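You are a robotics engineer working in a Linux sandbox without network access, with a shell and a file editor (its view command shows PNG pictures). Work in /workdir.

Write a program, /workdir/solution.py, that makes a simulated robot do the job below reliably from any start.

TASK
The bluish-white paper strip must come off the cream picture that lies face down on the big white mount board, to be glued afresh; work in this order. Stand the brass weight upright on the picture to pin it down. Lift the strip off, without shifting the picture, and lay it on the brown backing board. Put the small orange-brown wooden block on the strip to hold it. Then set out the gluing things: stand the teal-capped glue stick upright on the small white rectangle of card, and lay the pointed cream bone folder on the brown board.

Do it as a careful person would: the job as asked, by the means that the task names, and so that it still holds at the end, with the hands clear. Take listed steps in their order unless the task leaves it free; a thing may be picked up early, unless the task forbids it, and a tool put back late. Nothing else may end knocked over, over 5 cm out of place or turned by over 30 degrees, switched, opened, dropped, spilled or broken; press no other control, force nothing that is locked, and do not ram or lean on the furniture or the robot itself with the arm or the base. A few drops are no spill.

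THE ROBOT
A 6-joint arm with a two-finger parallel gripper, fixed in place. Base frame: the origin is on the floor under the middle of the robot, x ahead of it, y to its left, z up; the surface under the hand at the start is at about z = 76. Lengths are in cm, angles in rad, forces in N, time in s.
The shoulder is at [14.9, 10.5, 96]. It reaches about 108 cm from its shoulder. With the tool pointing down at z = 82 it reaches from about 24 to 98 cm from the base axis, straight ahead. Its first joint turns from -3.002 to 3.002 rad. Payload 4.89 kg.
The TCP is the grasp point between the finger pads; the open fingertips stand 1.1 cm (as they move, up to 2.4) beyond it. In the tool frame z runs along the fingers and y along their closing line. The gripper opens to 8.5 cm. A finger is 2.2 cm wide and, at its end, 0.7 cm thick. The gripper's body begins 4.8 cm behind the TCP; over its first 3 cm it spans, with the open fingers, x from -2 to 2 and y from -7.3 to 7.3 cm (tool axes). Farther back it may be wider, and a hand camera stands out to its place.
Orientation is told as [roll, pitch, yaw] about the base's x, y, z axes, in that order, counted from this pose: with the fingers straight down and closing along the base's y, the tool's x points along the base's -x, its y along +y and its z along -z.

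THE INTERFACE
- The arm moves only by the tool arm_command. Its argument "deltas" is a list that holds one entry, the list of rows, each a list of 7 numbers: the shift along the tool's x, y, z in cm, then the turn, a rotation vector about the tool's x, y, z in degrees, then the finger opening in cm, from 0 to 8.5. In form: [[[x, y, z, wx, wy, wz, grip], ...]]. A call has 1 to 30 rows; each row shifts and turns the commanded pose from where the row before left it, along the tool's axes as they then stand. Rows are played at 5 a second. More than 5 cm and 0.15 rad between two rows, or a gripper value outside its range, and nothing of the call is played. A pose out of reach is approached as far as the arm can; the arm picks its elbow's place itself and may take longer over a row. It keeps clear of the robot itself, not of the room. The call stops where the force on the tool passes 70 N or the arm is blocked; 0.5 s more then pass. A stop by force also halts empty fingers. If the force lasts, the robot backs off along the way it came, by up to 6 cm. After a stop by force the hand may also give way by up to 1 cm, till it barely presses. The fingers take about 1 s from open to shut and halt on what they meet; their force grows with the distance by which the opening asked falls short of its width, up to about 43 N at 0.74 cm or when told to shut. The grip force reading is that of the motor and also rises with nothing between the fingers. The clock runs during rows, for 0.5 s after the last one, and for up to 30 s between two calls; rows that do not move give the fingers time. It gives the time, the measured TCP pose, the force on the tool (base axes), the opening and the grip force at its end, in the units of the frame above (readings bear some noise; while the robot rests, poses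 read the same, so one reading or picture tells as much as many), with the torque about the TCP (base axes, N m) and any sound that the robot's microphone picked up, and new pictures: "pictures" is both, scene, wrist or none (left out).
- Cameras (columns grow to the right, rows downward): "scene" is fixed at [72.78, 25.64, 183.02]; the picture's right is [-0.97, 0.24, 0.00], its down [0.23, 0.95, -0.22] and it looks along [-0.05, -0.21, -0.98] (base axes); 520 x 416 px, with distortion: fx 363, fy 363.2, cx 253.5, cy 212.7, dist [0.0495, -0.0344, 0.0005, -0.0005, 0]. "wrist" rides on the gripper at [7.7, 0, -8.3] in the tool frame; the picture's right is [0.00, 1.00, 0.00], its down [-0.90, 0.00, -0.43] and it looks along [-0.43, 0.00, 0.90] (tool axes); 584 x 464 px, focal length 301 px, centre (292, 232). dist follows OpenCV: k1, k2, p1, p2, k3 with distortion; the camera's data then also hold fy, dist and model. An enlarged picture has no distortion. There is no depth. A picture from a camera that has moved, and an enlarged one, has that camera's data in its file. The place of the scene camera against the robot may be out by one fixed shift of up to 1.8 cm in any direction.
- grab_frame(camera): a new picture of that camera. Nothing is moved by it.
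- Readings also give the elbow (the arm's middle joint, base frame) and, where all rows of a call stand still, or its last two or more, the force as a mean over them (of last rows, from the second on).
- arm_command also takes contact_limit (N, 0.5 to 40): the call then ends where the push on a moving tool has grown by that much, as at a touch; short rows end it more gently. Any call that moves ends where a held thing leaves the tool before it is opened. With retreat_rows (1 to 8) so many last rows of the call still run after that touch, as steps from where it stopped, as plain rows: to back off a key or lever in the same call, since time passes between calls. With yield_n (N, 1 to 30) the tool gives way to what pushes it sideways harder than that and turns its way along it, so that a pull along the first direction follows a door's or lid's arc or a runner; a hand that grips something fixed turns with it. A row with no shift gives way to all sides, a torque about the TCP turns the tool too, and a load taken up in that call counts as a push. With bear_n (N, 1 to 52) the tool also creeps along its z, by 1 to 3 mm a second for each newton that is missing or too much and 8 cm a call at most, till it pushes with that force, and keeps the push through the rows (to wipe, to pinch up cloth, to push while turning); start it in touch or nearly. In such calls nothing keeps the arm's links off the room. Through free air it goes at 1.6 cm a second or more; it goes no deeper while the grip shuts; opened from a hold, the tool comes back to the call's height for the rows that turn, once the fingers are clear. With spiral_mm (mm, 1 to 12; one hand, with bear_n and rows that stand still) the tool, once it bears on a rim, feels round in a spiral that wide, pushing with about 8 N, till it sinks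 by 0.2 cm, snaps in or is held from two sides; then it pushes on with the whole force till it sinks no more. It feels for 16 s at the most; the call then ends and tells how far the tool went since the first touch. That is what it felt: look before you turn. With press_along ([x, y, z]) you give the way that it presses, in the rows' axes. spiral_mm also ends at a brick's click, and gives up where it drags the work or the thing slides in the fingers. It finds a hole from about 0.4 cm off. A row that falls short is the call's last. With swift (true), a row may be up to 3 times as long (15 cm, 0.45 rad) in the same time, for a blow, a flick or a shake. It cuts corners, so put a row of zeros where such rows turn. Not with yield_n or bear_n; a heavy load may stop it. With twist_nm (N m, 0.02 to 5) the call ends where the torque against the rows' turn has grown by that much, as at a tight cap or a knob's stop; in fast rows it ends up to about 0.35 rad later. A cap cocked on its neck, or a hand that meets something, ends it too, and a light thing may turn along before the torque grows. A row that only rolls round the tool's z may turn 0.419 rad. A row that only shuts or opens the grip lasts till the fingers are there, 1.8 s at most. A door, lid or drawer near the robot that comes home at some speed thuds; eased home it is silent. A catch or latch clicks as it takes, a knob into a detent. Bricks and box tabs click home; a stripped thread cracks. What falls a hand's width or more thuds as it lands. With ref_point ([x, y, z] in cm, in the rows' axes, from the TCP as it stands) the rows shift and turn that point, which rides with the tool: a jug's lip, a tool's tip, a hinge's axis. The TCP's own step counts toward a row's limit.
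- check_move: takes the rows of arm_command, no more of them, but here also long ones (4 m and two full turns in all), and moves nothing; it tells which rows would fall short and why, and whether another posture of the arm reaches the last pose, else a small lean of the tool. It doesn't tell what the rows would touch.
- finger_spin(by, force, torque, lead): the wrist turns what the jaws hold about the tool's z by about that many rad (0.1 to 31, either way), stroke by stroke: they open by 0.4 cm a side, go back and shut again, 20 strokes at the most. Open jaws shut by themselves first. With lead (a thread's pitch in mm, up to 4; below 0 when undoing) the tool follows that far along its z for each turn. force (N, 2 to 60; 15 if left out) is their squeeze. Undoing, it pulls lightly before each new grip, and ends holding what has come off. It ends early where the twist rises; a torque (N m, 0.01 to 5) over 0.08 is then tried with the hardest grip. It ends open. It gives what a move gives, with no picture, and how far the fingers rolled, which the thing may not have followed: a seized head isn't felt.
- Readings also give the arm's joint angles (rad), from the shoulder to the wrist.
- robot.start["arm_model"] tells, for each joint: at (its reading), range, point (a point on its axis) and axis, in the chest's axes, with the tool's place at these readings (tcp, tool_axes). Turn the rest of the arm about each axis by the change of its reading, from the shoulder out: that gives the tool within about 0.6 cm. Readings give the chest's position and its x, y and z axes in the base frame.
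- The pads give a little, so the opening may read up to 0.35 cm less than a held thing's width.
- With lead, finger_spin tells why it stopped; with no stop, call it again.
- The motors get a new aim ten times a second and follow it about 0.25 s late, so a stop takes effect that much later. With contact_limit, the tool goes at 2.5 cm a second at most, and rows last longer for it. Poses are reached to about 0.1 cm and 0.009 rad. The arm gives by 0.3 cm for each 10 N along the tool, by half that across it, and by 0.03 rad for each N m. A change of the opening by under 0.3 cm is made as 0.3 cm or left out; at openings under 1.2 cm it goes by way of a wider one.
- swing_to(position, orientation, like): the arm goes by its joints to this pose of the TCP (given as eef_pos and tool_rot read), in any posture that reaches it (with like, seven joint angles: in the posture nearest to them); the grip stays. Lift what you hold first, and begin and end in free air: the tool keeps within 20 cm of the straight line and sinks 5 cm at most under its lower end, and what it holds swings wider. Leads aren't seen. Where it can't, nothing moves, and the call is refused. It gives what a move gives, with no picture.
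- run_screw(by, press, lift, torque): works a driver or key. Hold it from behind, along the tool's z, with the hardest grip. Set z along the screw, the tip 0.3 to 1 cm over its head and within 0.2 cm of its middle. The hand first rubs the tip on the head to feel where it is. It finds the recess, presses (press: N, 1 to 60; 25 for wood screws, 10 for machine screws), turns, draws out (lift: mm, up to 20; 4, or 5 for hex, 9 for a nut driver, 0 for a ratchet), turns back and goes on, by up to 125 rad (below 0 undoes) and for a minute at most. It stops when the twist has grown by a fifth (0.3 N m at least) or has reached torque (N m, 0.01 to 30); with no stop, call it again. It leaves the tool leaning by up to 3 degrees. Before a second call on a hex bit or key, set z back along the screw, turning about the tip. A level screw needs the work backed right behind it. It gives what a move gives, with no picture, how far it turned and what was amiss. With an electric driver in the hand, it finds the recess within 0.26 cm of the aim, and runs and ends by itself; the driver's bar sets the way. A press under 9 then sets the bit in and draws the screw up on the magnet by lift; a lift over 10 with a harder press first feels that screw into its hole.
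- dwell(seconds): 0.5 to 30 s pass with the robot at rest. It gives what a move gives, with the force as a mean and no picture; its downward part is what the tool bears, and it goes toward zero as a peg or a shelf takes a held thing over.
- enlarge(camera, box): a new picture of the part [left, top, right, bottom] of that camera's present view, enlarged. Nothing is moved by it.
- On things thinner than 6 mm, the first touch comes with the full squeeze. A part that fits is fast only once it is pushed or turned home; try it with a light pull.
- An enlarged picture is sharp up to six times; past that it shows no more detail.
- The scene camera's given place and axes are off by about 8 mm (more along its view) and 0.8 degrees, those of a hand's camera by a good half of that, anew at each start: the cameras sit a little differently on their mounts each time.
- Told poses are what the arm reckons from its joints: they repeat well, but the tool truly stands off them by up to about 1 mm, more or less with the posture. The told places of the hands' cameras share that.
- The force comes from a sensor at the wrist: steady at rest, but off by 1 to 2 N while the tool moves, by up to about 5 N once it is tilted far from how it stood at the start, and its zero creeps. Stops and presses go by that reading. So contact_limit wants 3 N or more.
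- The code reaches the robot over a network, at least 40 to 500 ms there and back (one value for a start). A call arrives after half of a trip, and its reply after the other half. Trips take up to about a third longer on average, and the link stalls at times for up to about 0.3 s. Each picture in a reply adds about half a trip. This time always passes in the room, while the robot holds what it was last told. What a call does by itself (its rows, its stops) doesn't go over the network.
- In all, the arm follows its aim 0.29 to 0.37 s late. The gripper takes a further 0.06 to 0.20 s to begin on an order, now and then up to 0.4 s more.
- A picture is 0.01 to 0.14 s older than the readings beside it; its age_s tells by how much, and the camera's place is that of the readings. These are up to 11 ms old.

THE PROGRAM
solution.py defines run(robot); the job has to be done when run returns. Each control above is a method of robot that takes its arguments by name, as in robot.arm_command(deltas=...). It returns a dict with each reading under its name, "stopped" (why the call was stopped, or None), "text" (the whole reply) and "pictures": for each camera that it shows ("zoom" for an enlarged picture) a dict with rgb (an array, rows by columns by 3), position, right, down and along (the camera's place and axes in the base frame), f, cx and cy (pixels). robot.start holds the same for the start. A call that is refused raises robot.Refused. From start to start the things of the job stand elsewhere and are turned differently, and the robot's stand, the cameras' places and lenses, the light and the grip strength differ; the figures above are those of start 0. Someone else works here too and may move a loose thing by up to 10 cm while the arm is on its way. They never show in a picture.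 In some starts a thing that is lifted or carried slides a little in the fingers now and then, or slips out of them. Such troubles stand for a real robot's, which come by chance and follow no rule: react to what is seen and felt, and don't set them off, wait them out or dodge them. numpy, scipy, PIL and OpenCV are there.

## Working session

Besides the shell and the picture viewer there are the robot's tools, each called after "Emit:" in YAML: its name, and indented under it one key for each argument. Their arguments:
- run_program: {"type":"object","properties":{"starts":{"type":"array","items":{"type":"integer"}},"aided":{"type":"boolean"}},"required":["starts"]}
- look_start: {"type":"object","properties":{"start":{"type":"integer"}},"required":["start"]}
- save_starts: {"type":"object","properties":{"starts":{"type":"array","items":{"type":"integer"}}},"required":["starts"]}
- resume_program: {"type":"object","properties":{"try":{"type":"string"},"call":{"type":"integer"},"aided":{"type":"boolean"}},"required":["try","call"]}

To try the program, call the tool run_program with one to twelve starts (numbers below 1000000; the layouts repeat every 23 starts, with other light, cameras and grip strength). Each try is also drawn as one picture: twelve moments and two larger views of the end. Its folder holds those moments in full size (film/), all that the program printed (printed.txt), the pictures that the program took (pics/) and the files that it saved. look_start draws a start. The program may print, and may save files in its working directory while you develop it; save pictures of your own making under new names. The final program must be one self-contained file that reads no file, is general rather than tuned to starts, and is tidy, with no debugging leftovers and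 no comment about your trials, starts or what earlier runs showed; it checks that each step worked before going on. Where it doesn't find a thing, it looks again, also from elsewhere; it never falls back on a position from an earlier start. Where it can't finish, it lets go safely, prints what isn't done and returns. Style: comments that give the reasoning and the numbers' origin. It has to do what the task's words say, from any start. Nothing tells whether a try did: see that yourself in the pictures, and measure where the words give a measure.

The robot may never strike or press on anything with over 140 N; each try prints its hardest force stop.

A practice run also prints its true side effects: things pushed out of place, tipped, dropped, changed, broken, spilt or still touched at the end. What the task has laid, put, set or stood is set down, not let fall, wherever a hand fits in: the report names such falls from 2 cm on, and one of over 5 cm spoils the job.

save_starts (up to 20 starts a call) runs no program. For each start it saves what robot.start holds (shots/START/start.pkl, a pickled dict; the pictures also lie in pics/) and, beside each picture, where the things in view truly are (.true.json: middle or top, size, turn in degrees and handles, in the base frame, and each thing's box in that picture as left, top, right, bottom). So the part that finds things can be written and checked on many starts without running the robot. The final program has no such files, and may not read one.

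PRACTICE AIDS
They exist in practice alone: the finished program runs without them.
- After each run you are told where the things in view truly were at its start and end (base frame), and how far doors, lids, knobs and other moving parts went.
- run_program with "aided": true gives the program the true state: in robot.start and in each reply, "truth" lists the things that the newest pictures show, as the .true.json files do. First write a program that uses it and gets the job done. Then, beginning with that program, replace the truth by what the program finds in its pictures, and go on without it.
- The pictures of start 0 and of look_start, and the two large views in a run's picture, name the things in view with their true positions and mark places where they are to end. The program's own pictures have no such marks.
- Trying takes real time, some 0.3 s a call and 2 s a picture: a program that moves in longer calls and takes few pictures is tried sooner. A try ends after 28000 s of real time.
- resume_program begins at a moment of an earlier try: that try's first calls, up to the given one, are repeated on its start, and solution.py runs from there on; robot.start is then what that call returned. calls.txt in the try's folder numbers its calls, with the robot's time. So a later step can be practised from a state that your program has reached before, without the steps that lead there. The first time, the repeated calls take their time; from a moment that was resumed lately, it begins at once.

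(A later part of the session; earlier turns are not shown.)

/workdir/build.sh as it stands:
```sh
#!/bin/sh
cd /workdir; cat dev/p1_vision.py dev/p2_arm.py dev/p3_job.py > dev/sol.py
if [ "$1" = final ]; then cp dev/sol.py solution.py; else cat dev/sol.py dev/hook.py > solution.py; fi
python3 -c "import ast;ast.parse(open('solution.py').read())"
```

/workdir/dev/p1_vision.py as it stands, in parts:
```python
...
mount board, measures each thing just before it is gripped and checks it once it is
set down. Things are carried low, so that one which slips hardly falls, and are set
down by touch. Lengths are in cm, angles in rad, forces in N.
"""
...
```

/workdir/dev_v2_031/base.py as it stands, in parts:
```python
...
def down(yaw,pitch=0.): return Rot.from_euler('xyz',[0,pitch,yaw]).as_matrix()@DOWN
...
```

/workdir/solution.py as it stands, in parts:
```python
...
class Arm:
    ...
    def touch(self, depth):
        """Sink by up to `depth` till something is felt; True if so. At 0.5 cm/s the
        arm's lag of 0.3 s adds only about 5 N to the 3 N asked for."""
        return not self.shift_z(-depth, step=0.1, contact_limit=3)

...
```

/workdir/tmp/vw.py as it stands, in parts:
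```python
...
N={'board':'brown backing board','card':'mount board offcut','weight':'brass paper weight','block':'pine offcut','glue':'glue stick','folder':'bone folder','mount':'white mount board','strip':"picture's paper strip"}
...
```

```bash
cd /workdir && sed -n 341,670p dev/p3_job.py; cat dev/hook.py
```

```text
                if np.isfinite(self.pose_cost(grasp.pose, grasp.opening, self.obstacles(name))):
                    return now, grasp
        raise Unfinished(f"the hand finds no room to take the {name} and set it down")

    def descend(self, pose, gap):
        """Go down to `gap` over a pose. False if something was met on the way."""
        upper = pose.at_z(max(pose.p[2] + gap, TABLE + 8))
        return all(self.arm.move(goal, step=0.5, contact_limit=6) for goal in (upper, pose.shifted(z=gap))
                   if goal.p[2] < self.arm.pose.p[2] - 0.2)

    def still_there(self, thing):
        """Whether the thing shows between the fingers. If it seemed gone from this very
        place before and then was found here again, the close view is not to be trusted."""
        if thing.name in self.missed and thing.lies_like(self.missed[thing.name]):
            return True
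        if is_gone(self.glance(), thing, self.known, MOVED):
            self.missed[thing.name] = thing
            return False
        return True

    def close_in(self, thing, grasp):
        """Go down until the fingertips are 1.2 cm over the thing. It may have been moved
        on the way, so make sure that it is still there."""
        self.fresh.clear()
        self.set_down.discard(thing.name)
        self.arm.fingers(grasp.opening)
        gap = TABLE + thing.height + 1.2 + tip_length(grasp.opening) - grasp.pose.p[2]
        return self.descend(grasp.pose, max(gap, 1.0)) and self.still_there(thing)

    def holds(self, thing, grasp):
        """Whether the fingers are held apart by about the thing's size. The pads give, and
        the block may lie on its side; the strip is two layers, and more would be the picture."""
        slack = 0.55 + (thing.width - thing.height) * (thing.name == "block")
        if not (self.arm.grips and grasp.span - slack < self.arm.width < grasp.span + 0.3):
            return False
        if not (thing.name == "glue" and thing.is_round):
            return True
        # The glue stick is long enough to slide down till its foot drags, and still be gripped.
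        pose = self.arm.pose
        return not cap_has_sunk(self.glance(), pose.p + grasp.in_hand(cap_of(thing)) @ pose.axes.T)

    def pick(self, thing, grasp):
        """Go down round a thing and grip it. Leaves the pose of the grip in `grasp`."""
        arm = self.arm
        if not self.close_in(thing, grasp):
            return False
        if thing.height < 2:
            # A low thing is gripped right over the table, so feel for the table. The
            # fingertips come out as they shut; that and 0.1 cm is left under them.
            lift = tip_length(grasp.span) - tip_length(grasp.opening) + 0.1
            if not (self.descend(grasp.pose, 0.7) and arm.touch(1.7)) or arm.pose.p[2] > grasp.pose.p[2] + 0.3:
                return False
            level = arm.pose.p[2] + lift
            for _ in range(3):  # the first step only takes the push off
                if abs(level - arm.pose.p[2]) > 0.05:
                    arm.shift_z(level - arm.pose.p[2])
        elif not self.descend(grasp.pose, 0.0):
            return False
        if not self.still_there(thing):
            return False
        # Asking 0.5 cm under its width squeezes the thin cap with some 25 N instead of 43.
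        squeeze = grasp.span - 0.5 if thing.name == "glue" else 0.0
        arm.fingers(*np.arange(grasp.opening - 0.45, grasp.span - 0.1, -0.45), squeeze, squeeze)
        grasp.pose = grasp.pose.at_z(arm.pose.p[2])
        self.held, self.load = thing.name, grasp.in_hand(thing.solid())
        return self.holds(thing, grasp)

    def carry(self, thing, grasp, onto, destination):
        """Take the held thing over the pose that `destination()` gives, and look whether
        the thing `onto` is still there. Returns that pose, or None if it didn't get there."""
        for _ in range(ATTEMPTS):
            support, goal = self.known[onto], destination()
            if goal is None:
                break
            poses = Route(self.arm, self.load, self.clutter, self.standing(thing.name), self.known["mount"]).to(goal)
            poses[:1] = self.arm.path(self.arm.pose, poses[0], 0.8)  # lifting off gently
            # The glue stick is checked every 4 cm, before its foot could push anything far.
            rows = 2 if thing.name == "glue" else len(poses)
            arrived = all(self.arm.follow(poses[first:first + rows]) and self.holds(thing, grasp)
                          for first in range(0, len(poses), rows))
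            self.known[thing.name] = replace(thing, xy=self.arm.pose.p[:2])
            if not arrived:
                break
            if not self.snap(onto) or self.known[onto].lies_like(support):
                return goal
        return None

    def level(self, xy):
        """The thickness of the board that lies at a place, if any."""
        return max(board.height * (board.depth(xy) > 0) for board in (self.known["mount"], self.known["board"]))

    def lower(self, thing, pose):
        """Bring the held thing down on its support; the last of the way goes by feel.
        Loose paper skids away under a thing that is pressed on it, so weight and block
        stop 0.2 cm over the board under that paper, or come up again if they touch."""
        arm = self.arm
        if thing.name not in ("weight", "block"):
            return not self.descend(pose, 1.2) or arm.touch(3.0)
        z = pose.p[2] + self.level(pose.p[:2]) - self.level(thing.xy) + 0.2
        if not self.descend(pose, 1.2) or arm.touch(arm.pose.p[2] - z):
            arm.shift_z(0.25)
        return True

    def let_go(self, opening):
        """Ease the squeeze off before opening, or the thing twists as it comes free."""
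        if self.arm.grips:
            self.arm.fingers(*np.repeat(np.clip(self.arm.width + np.array([-0.4, 0, 0.4]), 0, FULLY_OPEN), 2))
        self.arm.fingers(opening, opening)
        self.held = None
        self.rise()

    def abandon(self, opening):
        """After a mishap: whatever is still in the fingers is lowered to rest, then let go."""
        if self.held:
            self.arm.fingers(self.arm.opening)
            if self.arm.grips:
                self.arm.touch(self.arm.pose.p[2] - TABLE)
        self.let_go(opening)

    def transfer(self, name, onto, spots, in_place):
        """See to it that a thing has been set down at one of `spots()` on the thing `onto`.
        One that has fallen there is taken up again and set down properly."""
        for attempts_left in range(ATTEMPTS, -1, -1):
            self.locate(onto)
            thing = self.locate(name)
            if name in self.set_down and in_place(thing):
                return
            if not attempts_left:
                raise Unfinished(f"the {name} did not get onto the {onto}")
            thing, grasp = self.approach(name, self.grasps, spots, HOVER + 5 * (name == "glue"))
            pose = self.pick(thing, grasp) and self.carry(
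                thing, grasp, onto, lambda: self.best_spot(thing, grasp, spots(), self.obstacles(name))[1])
            if pose and self.lower(thing, pose) and self.holds(thing, grasp):
                self.set_down.add(name)
                self.let_go(grasp.opening)
            else:
                self.abandon(grasp.opening)

    # ------------------------------------------------------------ the weight

    def picture_spots(self):
        """The picture lies in the middle of the mount board, 16.4 cm wide, with the strip
        along one edge. The weight goes 1.2 cm or more from the strip, and some 7 cm along
        from where that is pinched: abreast of the pinch it would be a mere pivot. The end
        away from the brown board is better, since strip and folder travel there."""
        mount, strip, board = (self.known[name] for name in ("mount", "strip", "board"))
        spots = []
        for u, v in product((7, -7, 8.5, -8.5, 5, -5, 2, -2), (0, 0.7, -0.7, 1.5, -1.5, 3, -3)):
            xy = mount.world((u, v))
            gap = -strip.depth(xy) - SIZE["weight"][0] / 2
            if gap > 1.2:
                nearer = np.linalg.norm(mount.xy - board.xy) - np.linalg.norm(xy - board.xy)
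                cost = 0.5 * abs(abs(u) - 7) + 0.2 * abs(v) + max(0.0, 2 - gap) + 0.05 * nearer
                spots += [(cost, Thing.at("weight", xy, angle)) for angle in np.arange(12) * np.pi / 6]
        return spots

    def on_picture(self, weight):
        # The picture's half sizes are 14.1 and 8.2 cm; the weight's radius is 2.5.
        return (np.all(np.abs(self.known["mount"].local(weight.xy)) < (11.0, 5.2))
                and self.known["strip"].depth(weight.xy) < -2.7)

    def stand_weight(self):
        self.transfer("weight", "mount", self.picture_spots, self.on_picture)

    # ------------------------------------------------------------ the strip

    def pinches(self, strip):
        """The strip lies flat, so it is pinched up from above with the fingers closing
        along its length, at its middle so that the two halves hang alike."""
        opening = PINCH if strip.length == LAID_LENGTH else WIDE_PINCH
        for side, offset in product((1, -1), (0.0, 2.0, -2.0, 4.0, -4.0)):
            p = np.r_[strip.world((offset, 0)), TABLE + strip.height + tip_length(PINCH)]
            yield Grasp(Pose(p, strip.angle + side * np.pi / 2), 0.0, opening, abs(offset))

    def strip_pose(self, strip, grasp):
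        """Where to lay the strip: lengthwise on the brown board, leaving the near third
        free for the folder. The paper bends, so the tool may lean to reach a far board."""
        board = self.known["board"]
        away = np.sign(unit(self.arm.bearing(board.xy)) @ board.axes[1])
        obstacles = self.obstacles("strip")
        best, limit = None, np.inf
        for u, v, flip, lean in product((0, 1, -1), (2, 0.5, -1, -2), (0, np.pi), range(-4, 5)):
            spot = replace(strip, xy=board.world((u, away * v)), angle=board.angle + flip)
            pose = replace(grasp.pose.carried(strip, spot), lean=0.09 * lean)
            cost = 0.3 * abs(u) + 0.2 * (2 - v) + abs(lean)
            if cost < limit and self.arm.reaches(pose.at_z(TABLE + STRIP_HANG + CARRY_GAP)):
                cost += self.pose_cost(pose, PINCH, obstacles)
                if cost < limit:
                    best, limit = pose, cost
        return best

    def pinch(self, strip, grasp, press):
        """Press the fingertips on the strip and shut them; it buckles up between them.
        A strip that is still dead flat resists that and would drag the picture along, so
        a short stroke at a wide opening gives it a slight bow first."""
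        arm = self.arm
        if not (self.close_in(strip, grasp) and arm.touch(2.4)):
            return False
        if grasp.opening == WIDE_PINCH:
            for opening, rows in ((WIDE_PINCH, 4), (WIDE_PINCH - 0.4, 2), (WIDE_PINCH, 2)):
                arm.fingers(*[opening] * rows, bear_n=press)
            arm.shift_z(1.2)
            arm.fingers(PINCH, PINCH)
            if not arm.touch(1.6):
                return False
        arm.fingers(*[PINCH] * 4, bear_n=press)
        arm.fingers(*np.arange(PINCH - 0.5, 0, -0.5), 0, 0, 0, bear_n=press)
        arm.fingers(0)
        hanging = product(np.linspace(-1, 1, 5), np.linspace(-1, 1, 25))
        self.held = "strip"
        self.load = np.array([(u * strip.width / 2, v * STRIP_SPREAD, STRIP_HANG * abs(v)) for u, v in hanging])
        return self.holds(strip, grasp)

    def lay(self, strip, grasp, pose):
        """Lower the hanging strip so that its ends slide outward. The fingers open with a
        light push on it, which draws the fold flat again as far as it will go."""
        arm = self.arm
        if arm.move(pose.shifted(z=1.2), step=0.8):
            arm.touch(2.5)
        if not self.holds(strip, grasp):
            return False
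        arm.fingers(0, 0, 0, bear_n=3)
        arm.fingers(*np.linspace(1.3, PINCH, 7), bear_n=3)
        self.known["strip"] = Thing("strip", arm.pose.p[:2], pose.yaw + np.pi / 2, LAID_LENGTH, *SIZE["strip"][1:])
        self.ridge = Thing("ridge", arm.pose.p[:2], pose.yaw + np.pi / 2, *RIDGE)
        self.ridge.height *= 2 if strip.length == LAID_LENGTH else 1  # pinched twice
        return True

    def on_board(self, thing):
        return self.known["board"].depth(thing.outline()).min() > -0.5

    def move_strip(self):
        for attempts_left in range(ATTEMPTS, -1, -1):
            self.locate("board")
            strip = self.locate("strip")
            if "strip" in self.set_down and self.on_board(strip):
                return
            if not attempts_left or "block" in self.set_down:  # with the block on it, it has to stay
                raise Unfinished("the strip does not lie wholly on the brown board")
            strip, grasp = self.approach("strip", self.pinches, lambda: [(0.0, self.known["strip"])], HOVER + 4)
            if self.strip_pose(strip, grasp) is None:
                raise Unfinished("the brown board is out of reach")
            # With 4 N the pads take the strip along, but not the pinned picture under it.
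            pose = self.pinch(strip, grasp, press=min(4 + ATTEMPTS - attempts_left, 8)) and self.carry(
                replace(strip, length=LAID_LENGTH), grasp, "board", lambda: self.strip_pose(strip, grasp))
            if pose and self.lay(strip, grasp, pose):
                self.set_down.add("strip")
                self.let_go(PINCH)
            else:
                self.abandon(PINCH)

    # ------------------------------------------------------------ block, glue stick, folder

    def strip_spots(self):
        """Flat parts of the strip, clear of its fold. Lengthwise the block rests on it
        entirely; crosswise is for when reach demands it."""
        strip = self.known["strip"]
        ridge = strip.local(self.ridge.xy)[0]
        spots = []
        for u, turn in product(np.arange(-10, 10.1, 0.5), np.radians([0, 20, -20, 45, -45, 90])):
            reach = SIZE["block"][0] / 2 * np.cos(turn) + SIZE["block"][1] / 2 * abs(np.sin(turn))
            if abs(u - ridge) - reach > 2.8 and abs(u) + reach < strip.length / 2 - 0.8:
                cost = 0.1 * abs(u) + 2.5 * abs(np.sin(turn))
                spots += [(cost, Thing.at("block", strip.world((u, 0)), strip.angle + turn + flip))
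                          for flip in (0, np.pi)]
        return spots

    def on_strip(self, block):
        return self.known["strip"].depth(block.xy) > 1.0

    def put_block(self):
        self.transfer("block", "strip", self.strip_spots, self.on_strip)

    def card_spots(self):
        """The card's middle, or a little along it if that gives the hand more room for
        taking the folder afterwards."""
        card, folder = self.known["card"], self.known["folder"]
        spots = []
        for u in (0, 2, -2, 4, -4):
            xy = card.world((u, 0))
            cost = 0.2 * abs(u) + 0.5 * max(0.0, 10 - np.linalg.norm(xy - folder.xy))
            spots += [(cost, Thing.at("glue", xy, angle)) for angle in np.arange(12) * np.pi / 6]
        return spots

    def on_card(self, glue):
        return glue.is_round and self.known["card"].depth(glue.xy) > glue.width / 2 + 0.3

    def stand_glue(self):
        self.transfer("glue", "card", self.card_spots, self.on_card)

    def board_spots(self):
        """Places on the brown board with room both from its edges and from the strip."""
        board, strip = self.known["board"], self.known["strip"]
        spots = []
        for u, v, turn in product(np.arange(-10, 10.1, 2), np.arange(-9.5, 10, 0.5), (0, 0.3, -0.3, 0.7, -0.7)):
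            spot = Thing.at("folder", board.world((u, v)), board.angle + turn)
            outline = spot.outline()
            room = min(board.depth(outline).min(), -strip.depth(outline).max())
            if room > 0.7:
                cost = max(0.0, 3 - room) + 0.03 * abs(u) + abs(turn)
                spots += [(cost, spot), (cost, replace(spot, angle=spot.angle + np.pi))]
        return spots

    def lay_folder(self):
        self.transfer("folder", "board", self.board_spots, self.on_board)


def run(robot):
    job = Job(robot)
    steps = {"stand the weight on the picture": job.stand_weight,
             "lay the strip on the brown board": job.move_strip,
             "put the block on the strip": job.put_block,
             "stand the glue stick on the card": job.stand_glue,
             "lay the bone folder on the brown board": job.lay_folder}
    undone, current = list(steps), None
    try:
        job.survey()
        # A step that already holds only looks, so the second round is the final check.
        for current in 2 * list(steps):
            steps[current]()
            undone = [text for text in undone if text != current]
        current = None
    except (Unfinished, robot.Refused) as trouble:
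        print(f"Stopped: {trouble}. Not done:", "; ".join(text for text in steps if text in undone + [current]))
        job.abandon(job.arm.opening if not job.held else min(job.arm.width + 2, FULLY_OPEN))
    job.rise(SURVEY)


# ---- development only
import pickle as _pk, time as _tm
_N={'board':'brown backing board','card':'mount board offcut','weight':'brass paper weight','block':'pine offcut','glue':'glue stick','folder':'bone folder','mount':'white mount board','strip':"picture's paper strip"}
_T={}; _LOG=open('log.txt','w'); _V=[]; _C={}; _E=[]; _S={}
def _p(*a): print(*a,file=_LOG,flush=True)
def _r(x): return np.round(np.array(x,float),2).tolist()
class _Spy:
    def __init__(s,r):
        s._r=r; s.start=r.start; s.Refused=r.Refused; s.n=0
        for t in r.start.get('truth') or []: _T[t['name']]=t
    def __getattr__(s,k):
        f=getattr(s._r,k)
        def g(**kw):
            rep=f(**kw); s.n+=1
            for t in rep.get('truth') or []:
                o=_T.get(t['name']); _T[t['name']]=t
                if o and t['name']=='watercolour picture' and np.abs(np.array(o['own_corners'])-t['own_corners']).max()>0.15: _p('      picture moved',t['own_corners'][::2])
                if o and 'tilt' in t and (np.abs(np.array(o['centre'])-t['centre']).max()>0.15 or o.get('tilt')!=t['tilt']):
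                    _p('      T',t['name'],t['centre'],t.get('yaw'),'tilt',t['tilt'])
                    if t['name'] not in _N.values() and 'tape' not in t['name']: _E.append('moved:'+t['name'])
                if o and t['name']==_N['strip'] and np.abs(np.array(o['own_corners'])-t['own_corners']).max()>0.25: _p('      T strip',t['centre'],t['own_corners'][::2],'top',t['top_z'],t['lies_open'])
            if k=='arm_command':
                _p('   #%d t%.0f n%d'%(s.n,rep['t'],len(kw['deltas'][0])),rep['eef_pos'],_r(rep['tool_rot']),'F',rep['ft_force'],'w',rep['width'],'gf',rep['gripper_force'],{a:b for a,b in kw.items() if a not in('deltas','pictures')} or '',(rep['stopped'] or '')[:50],rep.get('sound',''))
                if rep['stopped'] and 'changed by as much' not in rep['stopped']: _E.append('#%d %s'%(s.n,rep['stopped'][:45]))
            s.last=rep; _S['n']=s.n
            return rep
        return g
def _wrapm(name,after=None,cls=Job,quiet=False):
    f=getattr(cls,name)
    def g(self,*a,**k):
        if not quiet: _p(name,*[x if isinstance(x,str) else '' for x in a])
        t0=_tm.process_time()
        r=f(self,*a,**k)
        if after: after(self,r,a)
        return r
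    setattr(cls,name,g)
def _glance(self,r,a):
    _V.append(dict(picture=self.view.picture,hidden=np.packbits(self.view.hidden),fix=self.fix['wrist'].copy(),truth=dict(_T),known={n:dict(t.__dict__) for n,t in self.known.items()},held=self.held,colour=self.table_colour,call=_S['n'],
        state=_pk.dumps({k:(v if k not in('known','ridge') else ({n:t.__dict__ for n,t in v.items()} if k=='known' else v and v.__dict__)) for k,v in self.__dict__.items() if k in('fix','table_colour','known','held','load','set_down','ridge')}),taken=np.packbits(self.clutter.taken),seenmap=np.packbits(self.clutter.seen),middle=self.middle))
    _S['old']={n:t for n,t in self.known.items()}
def _snap(self,found,a):
    out=[]
    for n,t in sorted(self.known.items()):
        if t is _S['old'][n]: continue
        e=''
        if _N[n] in _T:
            d=np.linalg.norm(t.xy-_T[_N[n]]['centre'][:2]); e='e%.2f'%d
            if d>1.0 and len(_V)>3: _E.append('v%d %s e%.1f'%(len(_V)-1,n,d))
        out.append('%s(%.1f,%.1f)%s %s'%(n,*t.xy,'LYING' if n=='glue' and not t.is_round else '',e))
    if not found and not self.held: _E.append('v%d no %s'%(len(_V)-1,a[0]))
    _p('  view',len(_V)-1,a[0],found,'|'.join(out))
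_wrapm('glance',_glance,quiet=True)
_wrapm('snap',_snap,quiet=True)
_wrapm('survey',lambda s,r,a:_p('  fix',_r(s.fix['wrist'][:3]),_r(np.degrees(s.fix['wrist'][3:])),_r(s.fix['scene'][:3])))
def _bg(s,g,a):
    if g is None: _E.append('nograsp '+a[0].name); return _p('  no grasp')
    _p('  grasp',_r(g.pose.p),'yaw %.2f lean %.2f cost %.2f'%(g.pose.yaw,g.pose.lean,g.cost),'room %.1f'%g.pose.clearance(g.opening,s.obstacles(a[0].name)))
_wrapm('best_grasp',_bg,quiet=True)
def _rt(s,poses,a):
    h=[p.p[2]+(s.body@p.axes.T)[:,2].min()-TABLE for p in poses]
    _p('  route',len(poses),'h',' '.join('%.0f'%x for x in h)); _C.setdefault('h',[]).append(round(float(max(h)),1))
_wrapm('to',_rt,cls=Route,quiet=True)
_ig=is_gone
def is_gone(view,thing,known,radius):
    r=_ig(view,thing,known,radius)
    _p('  view',len(_V)-1,'gone?',thing.name,r,'' if thing.name=='glue' else _r(agreement(view,thing,*look_of(view,thing,known))))
    if r: _E.append('v%d gone %s'%(len(_V)-1,thing.name))
    return r
def _cnt(n):
    def f(s,r,a):
        k=a[0].name; _C[k]=_C.get(k,'')+(n[0].upper() if r else n[0])
    return f
for _n in ('pick','pinch','carry','lay'): _wrapm(_n,_cnt(_n))
for _n in ('let_go','abandon','stand_weight','move_strip','put_block','stand_glue','lay_folder'): _wrapm(_n)
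_cd=cap_has_sunk
def cap_has_sunk(view,cap):
    r=_cd(view,cap)
    if r: _p('  view',len(_V)-1,'cap has sunk'); _E.append('v%d sunk'%(len(_V)-1))
    else: _V[-1]['picture']=None
    return r
def _pic():
    P=[np.array(d['truth']['watercolour picture']['own_corners'])[:,:2] for d in _V if 'watercolour picture' in d['truth']]
    if P: _C['pic']=round(float(max(np.linalg.norm(p-P[0],axis=1).max() for p in P)),2)
_run=run
def run(robot):
    try: _run(_Spy(robot))
    finally:
        _pic(); _pk.dump(_V,open('views.pkl','wb')); print(_C,_E)
```

```bash
cd /workdir && python3 - <<'E'
p='dev/p1_vision.py'
s=open(p).read()
old='''set down. Things are carried low, so that one which slips hardly falls, and are set
down by touch. Lengths are in cm, angles in rad, forces in N.'''
new='''set down. Things are carried low, so that one which slips hardly falls, and are lowered
by feel. A step whose check fails is done again. Lengths are in cm, angles in rad,
forces in N.'''
assert old in s
open(p,'w').write(s.replace(old,new))
E
./build.sh && head -8 solution.py && cp -r dev dev_v3_045
```

```text
"""Take the paper strip off the picture and set out the gluing things.

The fixed camera tells roughly where things are; the hand camera, calibrated on the
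mount board, measures each thing just before it is gripped and checks it once it is
set down. Things are carried low, so that one which slips hardly falls, and are lowered
by feel. A step whose check fails is done again. Lengths are in cm, angles in rad,
forces in N.
"""
```

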